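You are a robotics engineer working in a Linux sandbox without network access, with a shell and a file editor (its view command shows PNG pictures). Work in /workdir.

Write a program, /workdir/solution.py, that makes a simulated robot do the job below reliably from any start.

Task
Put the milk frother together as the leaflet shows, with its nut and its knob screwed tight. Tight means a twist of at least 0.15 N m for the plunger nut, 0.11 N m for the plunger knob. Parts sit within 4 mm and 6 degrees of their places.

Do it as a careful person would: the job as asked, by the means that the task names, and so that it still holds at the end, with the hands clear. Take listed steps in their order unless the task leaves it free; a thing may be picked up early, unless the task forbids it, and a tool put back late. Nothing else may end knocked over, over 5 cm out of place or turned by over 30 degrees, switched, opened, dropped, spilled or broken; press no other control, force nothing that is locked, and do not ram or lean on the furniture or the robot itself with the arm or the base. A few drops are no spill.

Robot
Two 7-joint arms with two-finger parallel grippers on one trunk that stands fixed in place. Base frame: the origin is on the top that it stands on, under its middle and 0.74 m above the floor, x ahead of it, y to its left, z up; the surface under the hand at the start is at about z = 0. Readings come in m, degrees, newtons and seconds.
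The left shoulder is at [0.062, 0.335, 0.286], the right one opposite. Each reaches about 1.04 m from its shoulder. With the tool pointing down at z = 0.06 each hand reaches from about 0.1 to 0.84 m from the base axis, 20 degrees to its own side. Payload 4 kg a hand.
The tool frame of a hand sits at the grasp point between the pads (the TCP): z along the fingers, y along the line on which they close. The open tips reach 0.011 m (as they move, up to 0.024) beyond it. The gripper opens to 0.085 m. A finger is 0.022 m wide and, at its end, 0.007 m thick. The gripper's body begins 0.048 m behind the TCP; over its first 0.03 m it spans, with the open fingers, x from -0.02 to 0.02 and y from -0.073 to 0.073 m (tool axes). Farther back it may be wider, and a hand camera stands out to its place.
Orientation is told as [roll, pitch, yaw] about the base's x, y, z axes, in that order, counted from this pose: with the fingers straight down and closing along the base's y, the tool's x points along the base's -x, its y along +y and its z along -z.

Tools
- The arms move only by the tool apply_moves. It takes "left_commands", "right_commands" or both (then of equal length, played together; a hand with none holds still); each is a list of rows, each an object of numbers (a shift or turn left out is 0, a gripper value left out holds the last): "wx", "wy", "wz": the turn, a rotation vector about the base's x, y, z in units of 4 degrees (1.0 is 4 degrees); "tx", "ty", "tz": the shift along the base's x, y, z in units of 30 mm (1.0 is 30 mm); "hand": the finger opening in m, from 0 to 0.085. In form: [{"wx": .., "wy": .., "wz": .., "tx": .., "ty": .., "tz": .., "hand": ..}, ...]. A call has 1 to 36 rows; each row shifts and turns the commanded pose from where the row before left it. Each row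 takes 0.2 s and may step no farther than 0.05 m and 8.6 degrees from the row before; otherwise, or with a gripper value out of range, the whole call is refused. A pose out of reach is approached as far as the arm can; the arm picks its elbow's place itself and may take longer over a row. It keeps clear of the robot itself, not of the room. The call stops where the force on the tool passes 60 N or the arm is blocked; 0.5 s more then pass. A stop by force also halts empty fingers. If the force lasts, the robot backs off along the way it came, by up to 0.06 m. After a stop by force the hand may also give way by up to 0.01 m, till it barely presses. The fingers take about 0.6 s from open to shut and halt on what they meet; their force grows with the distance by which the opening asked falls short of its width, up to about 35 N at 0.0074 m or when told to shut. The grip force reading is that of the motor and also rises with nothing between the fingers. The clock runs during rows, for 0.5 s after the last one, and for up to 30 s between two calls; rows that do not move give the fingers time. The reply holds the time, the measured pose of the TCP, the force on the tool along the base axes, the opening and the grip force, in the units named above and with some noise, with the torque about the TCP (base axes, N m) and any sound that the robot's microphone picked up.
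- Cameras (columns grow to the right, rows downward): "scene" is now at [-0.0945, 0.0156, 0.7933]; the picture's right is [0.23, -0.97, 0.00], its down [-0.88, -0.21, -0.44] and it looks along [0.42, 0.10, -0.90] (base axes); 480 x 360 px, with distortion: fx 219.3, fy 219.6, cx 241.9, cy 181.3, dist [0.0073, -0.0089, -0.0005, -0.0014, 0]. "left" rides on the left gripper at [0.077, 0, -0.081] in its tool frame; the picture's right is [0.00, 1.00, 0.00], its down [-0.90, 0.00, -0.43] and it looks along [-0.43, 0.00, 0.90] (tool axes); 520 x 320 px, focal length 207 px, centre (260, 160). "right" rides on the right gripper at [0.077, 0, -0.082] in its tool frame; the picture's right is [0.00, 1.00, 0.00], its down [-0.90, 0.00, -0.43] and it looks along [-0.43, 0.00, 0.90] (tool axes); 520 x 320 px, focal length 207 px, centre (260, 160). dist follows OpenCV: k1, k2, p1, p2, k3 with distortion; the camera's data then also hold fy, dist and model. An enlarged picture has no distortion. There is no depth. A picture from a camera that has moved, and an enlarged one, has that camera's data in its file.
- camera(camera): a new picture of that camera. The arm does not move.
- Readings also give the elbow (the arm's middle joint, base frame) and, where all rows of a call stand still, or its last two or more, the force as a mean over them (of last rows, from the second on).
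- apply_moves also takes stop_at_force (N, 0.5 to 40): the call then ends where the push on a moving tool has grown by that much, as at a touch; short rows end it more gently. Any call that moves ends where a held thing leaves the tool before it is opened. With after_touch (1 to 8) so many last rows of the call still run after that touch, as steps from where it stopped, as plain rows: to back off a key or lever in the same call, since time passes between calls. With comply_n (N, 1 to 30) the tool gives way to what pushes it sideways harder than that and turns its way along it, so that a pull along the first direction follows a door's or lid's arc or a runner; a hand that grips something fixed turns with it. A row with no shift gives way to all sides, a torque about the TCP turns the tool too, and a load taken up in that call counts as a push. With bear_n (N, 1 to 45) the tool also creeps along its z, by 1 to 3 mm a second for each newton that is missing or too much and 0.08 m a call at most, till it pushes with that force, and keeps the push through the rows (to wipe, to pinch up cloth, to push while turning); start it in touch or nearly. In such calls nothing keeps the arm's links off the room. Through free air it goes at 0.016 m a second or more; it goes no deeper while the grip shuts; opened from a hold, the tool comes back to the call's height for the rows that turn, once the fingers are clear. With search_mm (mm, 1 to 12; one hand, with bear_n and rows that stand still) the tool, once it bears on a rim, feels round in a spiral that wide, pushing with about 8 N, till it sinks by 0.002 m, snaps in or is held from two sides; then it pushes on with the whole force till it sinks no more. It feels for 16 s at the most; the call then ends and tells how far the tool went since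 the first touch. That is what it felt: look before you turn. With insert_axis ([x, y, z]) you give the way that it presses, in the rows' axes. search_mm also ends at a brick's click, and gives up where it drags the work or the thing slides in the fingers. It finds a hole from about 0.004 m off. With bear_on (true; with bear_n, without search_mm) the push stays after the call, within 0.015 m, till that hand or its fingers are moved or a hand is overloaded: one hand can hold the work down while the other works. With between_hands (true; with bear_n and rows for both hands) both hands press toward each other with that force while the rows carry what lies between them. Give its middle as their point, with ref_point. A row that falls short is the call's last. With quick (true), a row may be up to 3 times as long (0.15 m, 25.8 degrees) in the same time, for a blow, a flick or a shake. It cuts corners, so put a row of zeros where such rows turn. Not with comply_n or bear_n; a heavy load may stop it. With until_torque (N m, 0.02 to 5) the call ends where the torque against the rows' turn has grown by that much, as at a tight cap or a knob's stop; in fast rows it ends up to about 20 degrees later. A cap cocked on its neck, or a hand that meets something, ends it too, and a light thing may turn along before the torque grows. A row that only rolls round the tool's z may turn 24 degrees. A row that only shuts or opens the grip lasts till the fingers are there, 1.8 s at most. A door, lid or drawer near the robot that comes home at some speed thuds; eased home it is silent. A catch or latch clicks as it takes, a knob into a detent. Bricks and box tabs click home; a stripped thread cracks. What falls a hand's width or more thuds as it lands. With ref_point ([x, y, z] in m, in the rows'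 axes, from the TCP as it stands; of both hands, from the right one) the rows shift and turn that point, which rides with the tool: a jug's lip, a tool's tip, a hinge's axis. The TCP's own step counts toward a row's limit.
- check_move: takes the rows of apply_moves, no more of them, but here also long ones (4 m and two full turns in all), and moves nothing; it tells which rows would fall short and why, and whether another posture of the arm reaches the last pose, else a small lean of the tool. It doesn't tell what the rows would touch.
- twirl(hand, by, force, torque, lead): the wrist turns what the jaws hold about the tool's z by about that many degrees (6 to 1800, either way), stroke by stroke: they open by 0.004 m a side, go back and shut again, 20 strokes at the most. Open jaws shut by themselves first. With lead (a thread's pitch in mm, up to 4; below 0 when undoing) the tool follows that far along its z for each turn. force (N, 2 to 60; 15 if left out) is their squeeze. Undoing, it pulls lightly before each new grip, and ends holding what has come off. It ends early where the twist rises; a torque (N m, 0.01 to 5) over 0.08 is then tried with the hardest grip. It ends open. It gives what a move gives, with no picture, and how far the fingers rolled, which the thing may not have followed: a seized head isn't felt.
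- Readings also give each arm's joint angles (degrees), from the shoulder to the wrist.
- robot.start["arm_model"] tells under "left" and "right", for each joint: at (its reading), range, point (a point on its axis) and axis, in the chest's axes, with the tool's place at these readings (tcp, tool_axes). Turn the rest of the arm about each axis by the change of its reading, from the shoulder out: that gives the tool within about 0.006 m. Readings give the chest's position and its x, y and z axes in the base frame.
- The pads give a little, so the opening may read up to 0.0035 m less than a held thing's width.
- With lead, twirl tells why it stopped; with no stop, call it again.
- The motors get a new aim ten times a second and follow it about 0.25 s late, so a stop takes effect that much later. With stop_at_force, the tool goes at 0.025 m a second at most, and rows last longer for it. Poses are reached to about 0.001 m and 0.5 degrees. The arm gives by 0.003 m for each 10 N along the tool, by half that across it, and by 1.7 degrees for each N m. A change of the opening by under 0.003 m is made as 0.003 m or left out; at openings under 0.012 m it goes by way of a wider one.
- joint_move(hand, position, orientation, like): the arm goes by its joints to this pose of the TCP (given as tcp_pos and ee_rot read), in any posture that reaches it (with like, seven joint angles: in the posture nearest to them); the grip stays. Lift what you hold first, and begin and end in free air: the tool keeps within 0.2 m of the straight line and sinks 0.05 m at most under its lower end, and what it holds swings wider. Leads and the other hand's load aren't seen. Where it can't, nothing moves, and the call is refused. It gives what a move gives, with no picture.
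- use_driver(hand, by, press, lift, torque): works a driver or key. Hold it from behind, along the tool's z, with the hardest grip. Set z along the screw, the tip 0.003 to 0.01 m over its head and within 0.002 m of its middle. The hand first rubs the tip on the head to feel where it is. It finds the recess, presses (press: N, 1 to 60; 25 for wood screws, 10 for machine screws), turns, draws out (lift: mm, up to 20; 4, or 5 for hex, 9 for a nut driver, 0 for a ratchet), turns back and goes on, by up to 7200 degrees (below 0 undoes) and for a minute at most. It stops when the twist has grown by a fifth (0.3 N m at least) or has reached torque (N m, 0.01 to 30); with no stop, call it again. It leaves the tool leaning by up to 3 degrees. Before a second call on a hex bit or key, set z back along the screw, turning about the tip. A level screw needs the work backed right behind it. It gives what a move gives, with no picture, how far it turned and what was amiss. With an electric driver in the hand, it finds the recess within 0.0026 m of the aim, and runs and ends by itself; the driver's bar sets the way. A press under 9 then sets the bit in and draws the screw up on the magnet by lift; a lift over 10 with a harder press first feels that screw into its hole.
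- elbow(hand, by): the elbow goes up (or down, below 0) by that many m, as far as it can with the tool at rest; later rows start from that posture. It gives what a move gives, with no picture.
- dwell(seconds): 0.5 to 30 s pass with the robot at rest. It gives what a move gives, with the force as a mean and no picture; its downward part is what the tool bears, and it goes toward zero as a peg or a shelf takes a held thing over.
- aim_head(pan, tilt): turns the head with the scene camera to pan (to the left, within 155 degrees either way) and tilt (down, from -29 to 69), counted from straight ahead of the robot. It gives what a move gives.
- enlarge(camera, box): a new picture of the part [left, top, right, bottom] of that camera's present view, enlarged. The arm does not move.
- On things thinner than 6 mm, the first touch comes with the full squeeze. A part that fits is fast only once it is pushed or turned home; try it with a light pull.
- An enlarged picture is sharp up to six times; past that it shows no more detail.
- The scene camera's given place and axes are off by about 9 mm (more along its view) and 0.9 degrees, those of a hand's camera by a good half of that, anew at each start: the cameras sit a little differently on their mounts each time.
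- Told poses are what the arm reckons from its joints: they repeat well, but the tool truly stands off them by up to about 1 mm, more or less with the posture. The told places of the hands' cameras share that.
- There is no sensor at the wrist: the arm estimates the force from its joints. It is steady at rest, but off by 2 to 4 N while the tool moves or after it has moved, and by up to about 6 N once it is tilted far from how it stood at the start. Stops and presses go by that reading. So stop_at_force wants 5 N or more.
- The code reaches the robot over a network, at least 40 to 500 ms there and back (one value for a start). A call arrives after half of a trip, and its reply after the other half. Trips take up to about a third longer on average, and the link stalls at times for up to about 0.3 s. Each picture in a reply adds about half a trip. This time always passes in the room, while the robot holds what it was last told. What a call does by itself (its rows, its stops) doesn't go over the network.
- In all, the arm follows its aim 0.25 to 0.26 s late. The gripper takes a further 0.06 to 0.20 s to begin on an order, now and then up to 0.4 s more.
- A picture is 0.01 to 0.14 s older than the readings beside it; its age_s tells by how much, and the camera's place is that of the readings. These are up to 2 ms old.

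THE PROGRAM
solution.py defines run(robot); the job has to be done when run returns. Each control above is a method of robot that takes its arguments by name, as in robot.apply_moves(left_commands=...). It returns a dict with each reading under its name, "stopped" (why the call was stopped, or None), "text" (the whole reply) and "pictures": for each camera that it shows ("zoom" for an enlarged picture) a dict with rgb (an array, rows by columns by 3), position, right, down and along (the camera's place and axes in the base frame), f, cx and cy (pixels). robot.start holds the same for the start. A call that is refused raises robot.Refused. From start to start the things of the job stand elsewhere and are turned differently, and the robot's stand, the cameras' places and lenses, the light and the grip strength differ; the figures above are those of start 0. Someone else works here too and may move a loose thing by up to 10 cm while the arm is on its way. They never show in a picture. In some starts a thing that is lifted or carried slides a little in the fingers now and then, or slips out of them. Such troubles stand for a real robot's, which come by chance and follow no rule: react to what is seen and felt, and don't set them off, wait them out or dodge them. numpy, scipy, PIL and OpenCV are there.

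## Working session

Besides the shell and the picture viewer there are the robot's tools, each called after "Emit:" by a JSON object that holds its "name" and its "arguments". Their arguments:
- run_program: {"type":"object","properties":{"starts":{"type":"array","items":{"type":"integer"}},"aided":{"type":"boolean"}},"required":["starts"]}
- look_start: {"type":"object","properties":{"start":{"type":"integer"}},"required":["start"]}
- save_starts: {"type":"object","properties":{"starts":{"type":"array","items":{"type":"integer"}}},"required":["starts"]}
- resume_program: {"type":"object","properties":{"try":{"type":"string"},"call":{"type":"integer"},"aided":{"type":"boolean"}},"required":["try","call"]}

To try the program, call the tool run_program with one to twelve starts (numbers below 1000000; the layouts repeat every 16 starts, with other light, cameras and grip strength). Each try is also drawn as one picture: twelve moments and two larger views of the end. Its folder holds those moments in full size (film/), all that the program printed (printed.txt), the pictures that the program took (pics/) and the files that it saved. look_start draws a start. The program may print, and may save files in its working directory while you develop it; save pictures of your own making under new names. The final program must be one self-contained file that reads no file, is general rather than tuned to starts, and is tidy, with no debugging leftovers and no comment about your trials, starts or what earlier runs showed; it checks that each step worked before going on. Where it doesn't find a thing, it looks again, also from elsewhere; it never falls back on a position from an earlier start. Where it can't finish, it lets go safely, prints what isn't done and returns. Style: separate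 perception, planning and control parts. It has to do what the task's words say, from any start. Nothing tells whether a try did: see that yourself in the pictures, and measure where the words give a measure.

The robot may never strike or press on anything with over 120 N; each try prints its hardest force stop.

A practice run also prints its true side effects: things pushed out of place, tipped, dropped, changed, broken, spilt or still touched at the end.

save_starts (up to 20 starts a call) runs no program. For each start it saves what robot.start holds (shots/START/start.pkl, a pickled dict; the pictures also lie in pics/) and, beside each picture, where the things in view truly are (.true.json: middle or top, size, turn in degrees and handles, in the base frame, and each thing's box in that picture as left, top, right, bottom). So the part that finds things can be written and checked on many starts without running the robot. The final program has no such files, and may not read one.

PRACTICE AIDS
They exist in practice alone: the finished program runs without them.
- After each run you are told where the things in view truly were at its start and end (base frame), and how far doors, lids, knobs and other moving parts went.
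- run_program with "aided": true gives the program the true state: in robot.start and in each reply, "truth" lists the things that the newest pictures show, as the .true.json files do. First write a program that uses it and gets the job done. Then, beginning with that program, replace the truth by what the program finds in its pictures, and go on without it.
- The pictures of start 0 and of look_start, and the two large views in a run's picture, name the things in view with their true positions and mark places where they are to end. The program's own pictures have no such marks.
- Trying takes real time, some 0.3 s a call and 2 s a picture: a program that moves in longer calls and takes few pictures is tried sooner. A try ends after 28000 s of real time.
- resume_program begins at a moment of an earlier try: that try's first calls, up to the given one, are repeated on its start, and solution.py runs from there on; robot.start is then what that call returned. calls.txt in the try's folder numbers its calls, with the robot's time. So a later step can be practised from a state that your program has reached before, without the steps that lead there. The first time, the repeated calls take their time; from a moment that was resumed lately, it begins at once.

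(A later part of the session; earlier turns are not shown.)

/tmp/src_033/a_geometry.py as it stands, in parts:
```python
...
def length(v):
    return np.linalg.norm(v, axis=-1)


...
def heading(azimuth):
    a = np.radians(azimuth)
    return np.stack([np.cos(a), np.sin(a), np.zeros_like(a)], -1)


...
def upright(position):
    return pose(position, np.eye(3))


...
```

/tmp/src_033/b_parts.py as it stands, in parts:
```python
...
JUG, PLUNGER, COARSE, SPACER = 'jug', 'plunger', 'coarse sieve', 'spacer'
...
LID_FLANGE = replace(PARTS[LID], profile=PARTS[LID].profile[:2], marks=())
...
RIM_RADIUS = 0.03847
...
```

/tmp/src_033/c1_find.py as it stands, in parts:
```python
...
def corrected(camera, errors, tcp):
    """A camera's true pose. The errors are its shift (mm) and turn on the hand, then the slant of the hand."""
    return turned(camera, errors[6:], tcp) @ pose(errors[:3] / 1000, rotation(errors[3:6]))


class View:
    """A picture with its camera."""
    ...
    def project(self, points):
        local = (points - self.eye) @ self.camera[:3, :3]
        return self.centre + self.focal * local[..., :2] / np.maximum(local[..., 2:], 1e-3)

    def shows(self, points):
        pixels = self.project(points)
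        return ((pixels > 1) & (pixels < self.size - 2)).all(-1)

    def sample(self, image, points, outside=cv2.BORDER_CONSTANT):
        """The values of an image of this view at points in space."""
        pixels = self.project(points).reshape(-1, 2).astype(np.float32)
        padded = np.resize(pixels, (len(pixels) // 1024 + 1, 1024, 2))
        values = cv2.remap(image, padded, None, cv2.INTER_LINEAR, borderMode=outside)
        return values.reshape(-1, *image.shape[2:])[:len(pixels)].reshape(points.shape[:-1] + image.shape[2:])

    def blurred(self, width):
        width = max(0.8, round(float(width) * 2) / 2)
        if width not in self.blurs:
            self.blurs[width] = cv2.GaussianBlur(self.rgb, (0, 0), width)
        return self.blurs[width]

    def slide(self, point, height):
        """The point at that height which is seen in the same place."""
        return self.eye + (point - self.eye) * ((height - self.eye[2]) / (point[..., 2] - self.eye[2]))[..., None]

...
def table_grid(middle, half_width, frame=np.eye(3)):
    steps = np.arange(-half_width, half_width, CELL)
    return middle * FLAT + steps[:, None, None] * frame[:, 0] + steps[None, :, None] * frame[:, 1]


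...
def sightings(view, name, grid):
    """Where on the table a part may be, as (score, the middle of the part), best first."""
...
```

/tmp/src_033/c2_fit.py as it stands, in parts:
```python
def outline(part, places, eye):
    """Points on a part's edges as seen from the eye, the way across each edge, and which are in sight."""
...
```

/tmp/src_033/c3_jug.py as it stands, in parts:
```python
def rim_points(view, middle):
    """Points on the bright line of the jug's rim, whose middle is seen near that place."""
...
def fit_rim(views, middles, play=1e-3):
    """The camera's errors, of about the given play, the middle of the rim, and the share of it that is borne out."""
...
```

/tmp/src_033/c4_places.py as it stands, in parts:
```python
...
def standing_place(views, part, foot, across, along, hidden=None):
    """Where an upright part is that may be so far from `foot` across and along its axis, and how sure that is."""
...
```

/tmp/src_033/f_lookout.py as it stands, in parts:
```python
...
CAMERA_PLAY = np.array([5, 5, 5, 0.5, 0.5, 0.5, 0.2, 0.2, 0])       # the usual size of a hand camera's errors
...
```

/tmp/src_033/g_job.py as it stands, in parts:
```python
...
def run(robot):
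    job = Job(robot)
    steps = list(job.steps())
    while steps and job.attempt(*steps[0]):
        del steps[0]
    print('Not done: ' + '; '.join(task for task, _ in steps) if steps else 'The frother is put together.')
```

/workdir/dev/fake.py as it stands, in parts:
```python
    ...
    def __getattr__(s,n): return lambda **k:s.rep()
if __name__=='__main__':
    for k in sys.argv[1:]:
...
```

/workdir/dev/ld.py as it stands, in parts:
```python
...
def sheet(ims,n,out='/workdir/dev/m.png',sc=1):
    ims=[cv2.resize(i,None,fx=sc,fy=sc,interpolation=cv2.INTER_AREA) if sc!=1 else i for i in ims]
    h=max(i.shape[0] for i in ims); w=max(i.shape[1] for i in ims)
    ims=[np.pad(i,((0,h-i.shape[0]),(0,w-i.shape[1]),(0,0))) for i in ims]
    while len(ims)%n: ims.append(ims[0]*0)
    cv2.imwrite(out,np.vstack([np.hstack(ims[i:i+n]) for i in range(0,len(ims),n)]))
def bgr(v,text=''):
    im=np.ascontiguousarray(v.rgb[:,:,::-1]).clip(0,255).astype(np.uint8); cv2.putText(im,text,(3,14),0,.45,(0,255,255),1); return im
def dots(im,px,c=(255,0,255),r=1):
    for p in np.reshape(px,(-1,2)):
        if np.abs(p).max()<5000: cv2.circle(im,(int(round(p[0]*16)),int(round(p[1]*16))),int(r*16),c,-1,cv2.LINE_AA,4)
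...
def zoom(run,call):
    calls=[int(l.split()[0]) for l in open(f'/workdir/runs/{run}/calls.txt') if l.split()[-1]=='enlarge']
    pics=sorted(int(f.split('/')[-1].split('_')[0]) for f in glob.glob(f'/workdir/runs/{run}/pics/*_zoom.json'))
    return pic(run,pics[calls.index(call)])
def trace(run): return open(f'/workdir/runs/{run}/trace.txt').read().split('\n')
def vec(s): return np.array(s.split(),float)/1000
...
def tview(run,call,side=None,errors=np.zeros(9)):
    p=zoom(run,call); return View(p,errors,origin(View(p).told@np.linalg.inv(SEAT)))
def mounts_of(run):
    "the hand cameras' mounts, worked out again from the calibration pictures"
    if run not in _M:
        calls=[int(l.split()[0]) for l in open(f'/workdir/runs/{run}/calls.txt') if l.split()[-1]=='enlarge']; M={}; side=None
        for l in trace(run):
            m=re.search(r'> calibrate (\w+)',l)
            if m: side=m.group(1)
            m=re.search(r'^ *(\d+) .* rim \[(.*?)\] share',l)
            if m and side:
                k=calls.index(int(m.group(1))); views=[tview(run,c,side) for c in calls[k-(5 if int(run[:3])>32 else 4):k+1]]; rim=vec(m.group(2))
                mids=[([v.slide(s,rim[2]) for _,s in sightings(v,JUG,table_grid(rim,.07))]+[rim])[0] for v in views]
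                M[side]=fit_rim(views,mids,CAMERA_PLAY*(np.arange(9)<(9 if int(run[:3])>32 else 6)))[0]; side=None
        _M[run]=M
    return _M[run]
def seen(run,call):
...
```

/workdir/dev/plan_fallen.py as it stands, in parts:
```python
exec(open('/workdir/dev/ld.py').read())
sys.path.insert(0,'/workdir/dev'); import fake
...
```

```bash
cd /workdir && cat > /tmp/c1.py <<'EOF'
exec(open('/workdir/dev/ld.py').read())
np.set_printoptions(precision=2,suppress=True,linewidth=200)
def cal_sets(run):
    calls=[int(l.split()[0]) for l in open(f'/workdir/runs/{run}/calls.txt') if l.split()[-1]=='enlarge']; side=None
    for l in trace(run):
        m=re.search(r'> calibrate (\w+)',l)
        if m: side=m.group(1)
        m=re.search(r'^ *(\d+) .* rim \[(.*?)\] share (\S+) .*truth centre (\[.*?\]) yaw (\S+)',l)
        if m and side:
            k=calls.index(int(m.group(1))); t=np.array(eval(m.group(4)))-.019*heading(float(m.group(5))+90)
            yield side,[tview(run,c) for c in calls[k-(5 if int(run[:3])>32 else 4):k+1]],vec(m.group(2)),t; side=None
if __name__=='__main__':
    ims=[]
    for side,views,rim,t in list(cal_sets(sys.argv[1]))[:1]:
        mids=[([v.slide(s,rim[2]) for _,s in sightings(v,JUG,table_grid(rim,.07))]+[rim])[0] for v in views]
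        m,c,sh=fit_rim(views,mids,CAMERA_PLAY); print(side,m,(c-t)[:2]*1e3,sh)
        for v,mid in zip(views,mids):
            im=bgr(v,side); pts=rim_points(v,mid); dots(im,v.project(pts)); v.camera=corrected(v.told,m,v.tcp)
            dots(im,v.project(c+RIM_RADIUS*heading(np.arange(0,360,10))),(0,255,0)); ims.append(im)
    sheet(ims,3,sc=1.2)
EOF
python /tmp/c1.py 033_start75
```

```text
left [4.27 5.36 6.11 0.36 0.06 0.16 0.19 0.11 0.  ] [ 0.53 -0.3 ] 0.2
```

View /workdir/dev/m.png

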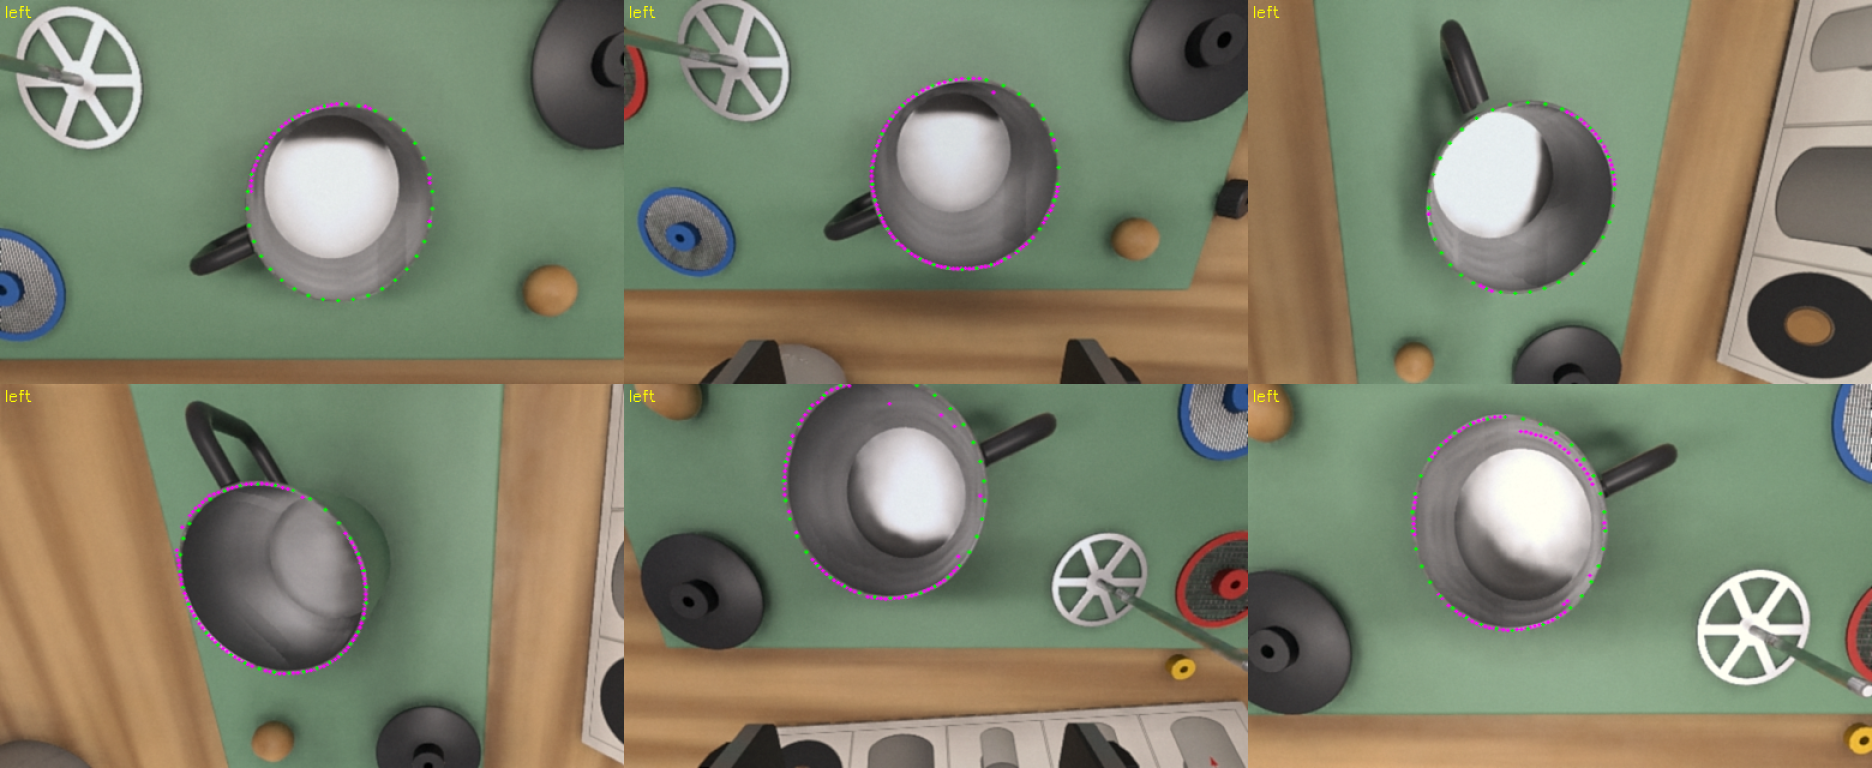

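```bash
cd /workdir && cat > /tmp/l1.py <<'EOF'
exec(open('/workdir/dev/ld.py').read())
run='033_start75'; ims=[]
for c in (107,131,425,438,440,442):
    v=seen(run,c); ims.append(bgr(v,str(c)))
    if c>430:
        p,s=standing_place([v],LID_FLANGE,np.array([.266,.1885,.107]),.004,0); pts,_,sn=outline(LID_FLANGE,upright(p),v.eye); dots(ims[-1],v.project(pts[sn])); print(p,s)
sheet(ims,3,sc=1.2)
EOF
python /tmp/l1.py; grep -h "standing lid" runs/03[123]*/trace.txt | awk '{for(i=1;i<=NF;i++) if($i=="score") s=$(i+1); z=$(NF-2); print s, (z=="0.121]"?"on":"off")}' | sort | uniq -c | awk '{printf "%s:%s x%s  ",$3,$2,$1}' | fold -w 200
```

```text
[0.2643 0.1884 0.107 ] 0.4569365686706748
[0.2641 0.1885 0.107 ] 0.5053273916177382
[0.2643 0.1883 0.107 ] 0.4505961402021868
off:0.10 x2  on:0.10 x1  off:0.14 x1  off:0.15 x3  off:0.16 x4  off:0.17 x3  off:0.18 x4  off:0.19 x3  off:0.21 x3  off:0.22 x3  off:0.27 x2  off:0.28 x2  off:0.29 x2  off:0.30 x5  off:0.31 x5  off:0.
32 x5  off:0.33 x3  off:0.34 x7  off:0.35 x8  off:0.36 x3  off:0.37 x2  off:0.38 x3  off:0.39 x2  off:0.40 x1  on:0.44 x1  on:0.48 x1  on:0.51 x1  on:0.54 x1  on:0.55 x1  on:0.56 x1  on:0.59 x2  on:0.
65 x1  on:0.67 x1  on:0.68 x1  on:0.70 x2  on:0.71 x1  on:0.72 x3  on:0.73 x2  on:0.74 x3  on:0.75 x4  on:0.76 x3  on:0.77 x6  on:0.78 x4  on:0.79 x7  on:0.80 x5  on:0.81 x6  on:0.82 x3  on:0.83 x5  o
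n:0.84 x1  on:0.85 x1  
```

View /workdir/dev/m.png

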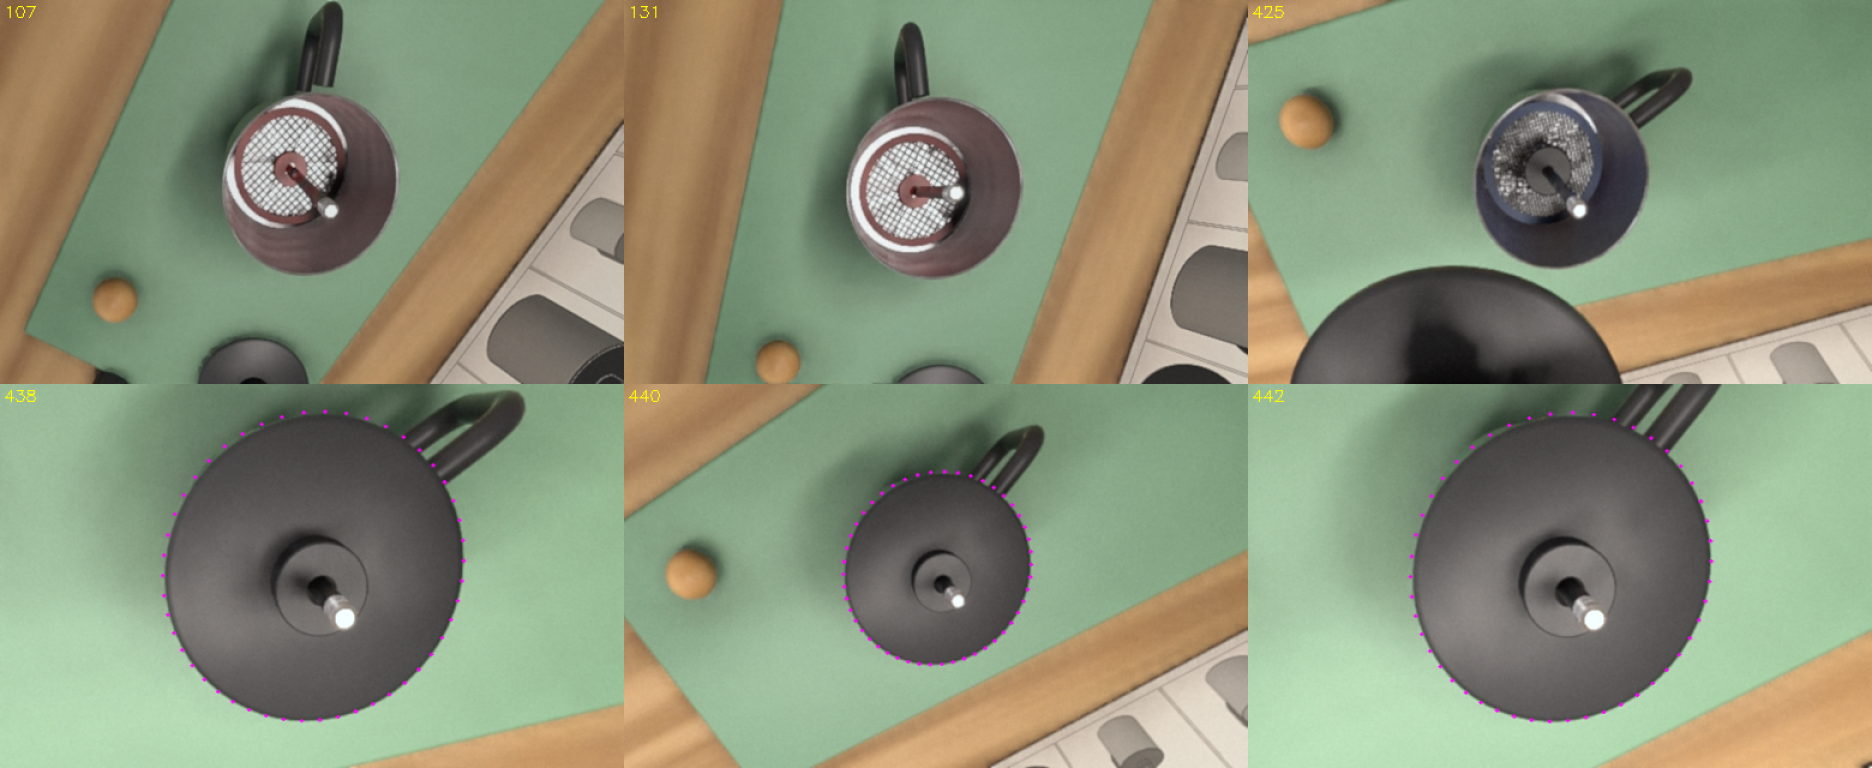

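```bash
cd /workdir && cat > /tmp/r1.py <<'EOF'
exec(open('/tmp/c1.py').read().split("if __name__")[0])
D=[]
for run in sorted(f.split('/')[-2] for f in glob.glob('/workdir/runs/03[123]*/trace.txt')):
    got=set()
    for side,views,rim,t in cal_sets(run):
        if side in got: continue
        got.add(side)
        mids=[([v.slide(s,rim[2]) for _,s in sightings(v,JUG,table_grid(rim,.07))]+[rim])[0] for v in views]
        for v in views:
            v.__dict__.pop('kinds',None); v.blurs={}; v.rgb=v.rgb.astype(np.float16)
        D.append((run,side,[v.__dict__ for v in views],mids,t))
pickle.dump(D,open('/tmp/cal.pkl','wb')); print(len(D))
EOF
python /tmp/r1.py
cat > /tmp/r2.py <<'EOF'
exec(open('/workdir/dev/ld.py').read())
np.set_printoptions(precision=2,suppress=True,linewidth=200)
def mk(d):
    v=View.__new__(View); v.__dict__.update(d); v.rgb=v.rgb.astype(np.float32); v.blurs={}; return v
D=pickle.load(open('/tmp/cal.pkl','rb'))
ridge=rim_points
def edge(view, middle):
    radii=np.arange(0.032, 0.046, 0.00015)
    points = middle + radii[:, None] * heading(np.arange(0, 360, 3))[:, None]
    colours = cv2.GaussianBlur(view.sample(view.blurred(0.8), points,cv2.BORDER_REPLICATE), (13, 1), 2)
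    tint = (colours[...,1]-colours[...,2])/(colours[...,1].mean(1,keepdims=True)+4)
    K=5
    rise = tint[:, 2*K:] - tint[:, :-2*K]
    best = rise.argmax(1)
    pts=points[np.arange(len(points)), best + K]
    return pts[(rise.max(1) > 0.04)&view.shows(pts)]
def single(v,c,finder,R):
    pts=finder(v,c)
    def f(p):
        q=v.slide(pts,c[2]+p[2]/1e3); return (length(q[:,:2]-c[:2]-p[:2]/1e3)-R)/.0002
    r=least_squares(f,np.zeros(3),loss='cauchy'); m=f(r.x)
    return r.x,(np.abs(m)<2).sum()/120,np.sqrt(np.mean(np.minimum(m**2,4))*.04)
if __name__=='__main__':
  A=[]
  for run,side,views,mids,t in D:
    views=[mk(d) for d in views]; new=int(run[:3])>32
    play=CAMERA_PLAY*(np.arange(9)<(9 if new else 6)); out=[]; row=[]
    for finder,R in ((ridge,.03847),(edge,.039)):
        rim_points=finder; RIM_RADIUS=R
        for v in views: v.camera=v.told
        m,c,sh=fit_rim(views,mids,play)
        for v in views: v.camera=corrected(v.told,m,v.tcp)
        S=[single(v,c,finder,R) for v in views]; X=np.array([s[0] for s in S])
        out.append('m %s sh %.2f/%.2f rms %.2f xy %.2f z %.2f'%(m[:8].round(1),sh,min(s[1] for s in S),np.mean([s[2] for s in S]),np.sqrt(np.mean(X[:,:2]**2)),X[:,2].std()))
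        row+=[m[2],sh,np.sqrt(np.mean(X[:,:2]**2)),X[:,2].std()]
    A.append(row); print(run[:3],run[9:],side[0],' | '.join(out))
  A=np.array(A); print(A.mean(0),'dz',np.mean(A[:,4]-A[:,0]),np.std(A[:,4]-A[:,0]))
EOF
python /tmp/r2.py | tail -42
```

```text
60
032 56 r m [ 0.6  1.1 -5.8  0.6 -0.3  0.3  0.   0. ] sh 0.28/0.47 rms 0.18 xy 0.38 z 0.42 | m [ 0.5  0.4 -6.   0.4 -0.2  0.2  0.   0. ] sh 0.64/0.80 rms 0.18 xy 0.16 z 0.44
032 58 l m [ 2.4 -0.3 -6.2 -0.1 -0.2  0.4  0.   0. ] sh 0.46/0.67 rms 0.16 xy 0.18 z 0.27 | m [ 2.9 -0.6 -6.6 -0.2 -0.3  0.3  0.   0. ] sh 0.92/0.93 rms 0.15 xy 0.09 z 0.39
032 58 r m [-5.7  4.3 14.1  0.3  0.4  0.4  0.   0. ] sh 0.57/0.78 rms 0.14 xy 0.06 z 0.17 | m [-5.8  3.7 14.   0.1  0.5  0.3  0.   0. ] sh 0.93/0.94 rms 0.12 xy 0.07 z 0.15
032 61 l m [3.7 2.  1.1 0.3 0.  0.1 0.  0. ] sh 0.54/0.61 rms 0.15 xy 0.17 z 0.37 | m [3.4 2.1 0.7 0.2 0.1 0.2 0.  0. ] sh 0.93/0.90 rms 0.14 xy 0.09 z 0.21
032 61 r m [ 2.5 -1.1 -0.2  0.1 -0.1  0.4  0.   0. ] sh 0.65/0.62 rms 0.17 xy 0.15 z 0.52 | m [ 2.5 -1.2 -0.8  0.  -0.1  0.3  0.   0. ] sh 0.79/0.79 rms 0.16 xy 0.05 z 0.25
032 66 l m [ 1.   2.5 -5.6 -0.  -0.5 -0.7  0.   0. ] sh 0.56/0.53 rms 0.16 xy 0.13 z 0.45 | m [ 1.   2.9 -6.2  0.  -0.6 -0.7  0.   0. ] sh 0.77/0.92 rms 0.14 xy 0.17 z 0.26
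032 66 r m [ 0.1  5.1  3.4  0.1  0.2 -0.5  0.   0. ] sh 0.55/0.56 rms 0.16 xy 0.09 z 0.56 | m [ 0.6  4.9  2.9 -0.   0.1 -0.5  0.   0. ] sh 0.85/0.83 rms 0.15 xy 0.15 z 0.25
032 67 l m [-2.1  2.2 -5.  -0.1 -0.3 -0.4  0.   0. ] sh 0.65/0.67 rms 0.16 xy 0.08 z 0.17 | m [-1.9  2.1 -4.9 -0.1 -0.4 -0.4  0.   0. ] sh 0.88/0.93 rms 0.13 xy 0.08 z 0.41
032 67 r m [ 2.8 -1.8  0.1 -0.  -0.5  0.3  0.   0. ] sh 0.72/0.74 rms 0.15 xy 0.09 z 0.14 | m [ 2.6 -3.3  0.1 -0.4 -0.5  0.3  0.   0. ] sh 0.76/0.85 rms 0.17 xy 0.14 z 0.41
032 69 l m [-0.6 -0.7 -0.5  0.6 -0.2  0.2  0.   0. ] sh 0.62/0.64 rms 0.16 xy 0.19 z 0.26 | m [-0.6 -1.3 -0.6  0.4 -0.2  0.2  0.   0. ] sh 0.75/0.78 rms 0.14 xy 0.12 z 0.34
032 69 r m [-0.   1.8 -7.9 -0.7  0.   0.3  0.   0. ] sh 0.66/0.66 rms 0.17 xy 0.12 z 0.58 | m [-0.3  1.4 -7.9 -0.8  0.1  0.2  0.   0. ] sh 0.72/0.80 rms 0.21 xy 0.16 z 0.27
032 70 l m [ 1.2  0.7 -6.8 -0.3  0.  -0.   0.   0. ] sh 0.35/0.47 rms 0.19 xy 0.41 z 0.24 | m [ 0.6  0.9 -6.2 -0.2  0.1  0.2  0.   0. ] sh 0.62/0.92 rms 0.17 xy 0.26 z 0.41
032 70 r m [ 3.6  0.4 -9.5  0.2 -0.2  0.   0.   0. ] sh 0.46/0.50 rms 0.20 xy 0.20 z 0.64 | m [  3.3   0.5 -10.3   0.1  -0.1   0.1   0.    0. ] sh 0.87/0.88 rms 0.17 xy 0.10 z 0.11
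032 76 l m [ 2.  -5.1  6.   0.  -0.7  0.2  0.   0. ] sh 0.40/0.48 rms 0.20 xy 0.15 z 0.56 | m [ 1.7 -5.4  5.4 -0.1 -0.6  0.3  0.   0. ] sh 0.60/0.81 rms 0.13 xy 0.24 z 0.46
032 76 r m [-0.8  3.8 -4.4  0.5  0.3  0.   0.   0. ] sh 0.42/0.46 rms 0.21 xy 0.14 z 0.55 | m [-1.3  2.9 -4.7  0.2  0.4  0.1  0.   0. ] sh 0.70/0.69 rms 0.16 xy 0.14 z 0.18
032 84 l m [ 1.   4.9 -4.5  0.6 -0.9 -0.3  0.   0. ] sh 0.20/0.21 rms 0.23 xy 0.17 z 0.74 | m [ 0.6  3.1 -5.1  0.1 -0.8 -0.2  0.   0. ] sh 0.85/0.85 rms 0.12 xy 0.06 z 0.22
032 84 r m [ 1.2 -2.9  7.5  0.3 -0.2 -0.4  0.   0. ] sh 0.56/0.55 rms 0.20 xy 0.23 z 0.39 | m [ 1.1 -3.6  7.2  0.  -0.1 -0.5  0.   0. ] sh 0.73/0.76 rms 0.16 xy 0.06 z 0.18
033 32 l m [-3.2 -1.4  1.8  0.1 -0.1  0.8  0.  -0. ] sh 0.73/0.78 rms 0.11 xy 0.07 z 0.16 | m [-3.3 -1.2  1.5  0.1 -0.   0.8  0.  -0. ] sh 0.87/0.92 rms 0.16 xy 0.09 z 0.31
033 32 r m [ 1.9 -2.8  1.4  0.2  0.1  0.1  0.   0. ] sh 0.88/0.88 rms 0.12 xy 0.04 z 0.28 | m [ 1.9 -2.3  0.7  0.2  0.1 -0.   0.  -0. ] sh 0.71/0.84 rms 0.19 xy 0.11 z 0.33
033 48 l m [ 6.4 -2.2 -6.1  0.1  0.2  0.4  0.   0.1] sh 0.35/0.34 rms 0.20 xy 0.19 z 0.94 | m [ 6.8 -2.  -7.1  0.1  0.1  0.4  0.   0. ] sh 0.82/0.89 rms 0.11 xy 0.10 z 0.39
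033 48 r m [-2.8  2.2  3.9  0.1 -0.2 -0.5  0.1  0.2] sh 0.47/0.45 rms 0.19 xy 0.11 z 0.87 | m [-3.   2.3  3.   0.  -0.1 -0.5  0.1  0.1] sh 0.77/0.79 rms 0.13 xy 0.10 z 0.25
033 58 l m [ 3.2 -0.  -5.9  0.  -0.3  0.3  0.1  0. ] sh 0.65/0.71 rms 0.16 xy 0.08 z 0.41 | m [ 3.1 -0.1 -6.3 -0.1 -0.3  0.2  0.1 -0.1] sh 0.86/0.95 rms 0.14 xy 0.06 z 0.34
033 58 r m [-5.4  3.6 14.2  0.1  0.4  0.3  0.1 -0.1] sh 0.54/0.82 rms 0.13 xy 0.11 z 0.29 | m [-5.5  3.6 13.8  0.   0.4  0.3  0.  -0.2] sh 0.75/0.94 rms 0.12 xy 0.10 z 0.16
033 61 l m [ 3.9  2.3  1.1  0.3 -0.   0.1 -0.   0. ] sh 0.60/0.73 rms 0.16 xy 0.15 z 0.66 | m [ 3.7  2.5  0.6  0.3 -0.   0.2 -0.1 -0.1] sh 0.84/0.88 rms 0.14 xy 0.10 z 0.22
033 61 r m [ 2.3 -1.7 -0.7 -0.   0.1 -0.   0.2  0. ] sh 0.25/0.62 rms 0.17 xy 0.19 z 0.61 | m [ 2.1 -1.3 -0.8  0.  -0.   0.3  0.1 -0.1] sh 0.69/0.77 rms 0.16 xy 0.07 z 0.44
033 70 l m [-0.6  1.3 -6.9 -0.2  0.4 -0.2  0.8 -0.3] sh 0.10/0.60 rms 0.19 xy 0.47 z 1.14 | m [-0.7  0.8 -7.1 -0.3  0.3  0.1  0.8 -0.4] sh 0.16/0.90 rms 0.18 xy 0.34 z 0.66
033 70 r m [ 3.9 -0.8 -9.9 -0.1 -0.3 -0.   0.2  0.2] sh 0.36/0.46 rms 0.18 xy 0.18 z 1.03 | m [  3.6  -0.6 -10.7  -0.1  -0.3   0.    0.1   0. ] sh 0.91/0.91 rms 0.15 xy 0.05 z 0.22
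033 71 l m [-1.8  2.4 -6.3  0.2  0.3 -0.1 -0.2  0. ] sh 0.68/0.75 rms 0.15 xy 0.13 z 0.68 | m [-1.7  2.5 -6.2  0.3  0.3 -0.1 -0.2 -0.1] sh 0.76/0.90 rms 0.17 xy 0.17 z 0.35
033 71 r m [-4.9  0.6 -4.  -0.5  0.5 -0.3 -0.   0. ] sh 0.57/0.69 rms 0.14 xy 0.16 z 0.76 | m [-4.8  1.  -4.3 -0.4  0.4 -0.2 -0.  -0. ] sh 0.87/0.90 rms 0.14 xy 0.05 z 0.35
033 75 l m [4.3 5.4 6.1 0.4 0.1 0.2 0.2 0.1] sh 0.20/0.18 rms 0.21 xy 0.24 z 1.29 | m [4.  5.2 5.6 0.3 0.1 0.2 0.2 0. ] sh 0.84/0.84 rms 0.13 xy 0.08 z 0.12
033 75 r m [ 6.9 -1.2 10.   0.2  0.2 -0.6  0.1  0. ] sh 0.18/0.18 rms 0.20 xy 0.99 z 2.19 | m [ 5.9 -0.7  8.3  0.1  0.4 -0.5  0.2  0.1] sh 0.81/0.95 rms 0.12 xy 0.09 z 0.17
033 78 l m [-6.7  2.4 -1.   0.2  0.1  0.1 -0.1 -0.1] sh 0.32/0.39 rms 0.20 xy 0.21 z 0.66 | m [-6.9  2.5 -1.7  0.2  0.1  0.1 -0.1 -0.1] sh 0.89/0.95 rms 0.10 xy 0.09 z 0.24
033 78 r m [  6.8   2.6 -19.4   0.1  -0.5   0.5  -0.1   0.2] sh 0.28/0.48 rms 0.20 xy 0.11 z 0.77 | m [  6.7   2.6 -19.9   0.   -0.5   0.4  -0.2   0.1] sh 0.67/0.94 rms 0.11 xy 0.10 z 0.14
033 80 l m [ 2.2 -4.2 -3.3 -0.4 -0.7  0.3 -0.1  0. ] sh 0.47/0.66 rms 0.14 xy 0.14 z 0.86 | m [ 2.1 -4.  -3.9 -0.4 -0.7  0.2 -0.1 -0. ] sh 0.86/0.88 rms 0.18 xy 0.13 z 0.14
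033 80 r m [-0.1 -0.1  4.7  0.4 -0.5  0.3  0.1  0.1] sh 0.70/0.69 rms 0.14 xy 0.08 z 0.63 | m [-0.1  0.3  4.   0.4 -0.5  0.1  0.1 -0. ] sh 0.77/0.80 rms 0.19 xy 0.12 z 0.55
033 84 l m [-0.1  2.6 -4.6  0.  -0.6 -0.3  0.1  0. ] sh 0.33/0.38 rms 0.23 xy 0.25 z 0.84 | m [-0.3  2.6 -5.2 -0.  -0.6 -0.2  0.2  0.1] sh 0.84/0.92 rms 0.14 xy 0.10 z 0.42
033 84 r m [ 0.7 -3.2  7.7  0.2 -0.  -0.5 -0.   0.1] sh 0.54/0.49 rms 0.20 xy 0.10 z 0.54 | m [ 0.5 -3.4  7.2  0.1 -0.  -0.4 -0.1  0.1] sh 0.83/0.85 rms 0.14 xy 0.07 z 0.20
033 90 l m [ 0.1  3.9  2.7 -0.3 -0.3  0.3 -0.   0. ] sh 0.53/0.50 rms 0.21 xy 0.08 z 0.68 | m [ 0.2  3.7  2.1 -0.4 -0.3  0.2 -0.1 -0. ] sh 0.78/0.86 rms 0.17 xy 0.13 z 0.11
033 90 r m [ 4.4  1.7  1.9 -0.3  0.4  0.2  0.   0.1] sh 0.47/0.56 rms 0.16 xy 0.14 z 0.66 | m [ 4.4  2.   1.4 -0.3  0.4  0.1 -0.  -0. ] sh 0.93/0.93 rms 0.13 xy 0.07 z 0.26
033 93 l m [-4.3  1.3  8.8 -0.3  0.7  0.2  0.2 -0. ] sh 0.57/0.57 rms 0.19 xy 0.09 z 0.64 | m [-3.9  1.3  8.1 -0.4  0.6  0.2  0.2 -0.1] sh 0.78/0.79 rms 0.17 xy 0.10 z 0.14
033 93 r m [ 4.3 -2.7 -4.6  0.5  0.4 -0.1  0.   0.1] sh 0.37/0.42 rms 0.19 xy 0.13 z 0.72 | m [ 3.8 -2.6 -5.6  0.4  0.4  0.1 -0.   0. ] sh 0.78/0.78 rms 0.17 xy 0.05 z 0.16
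[-0.87  0.52  0.18  0.54 -1.28  0.77  0.12  0.3 ] dz -0.4111864546909276 0.3341371422232312
```

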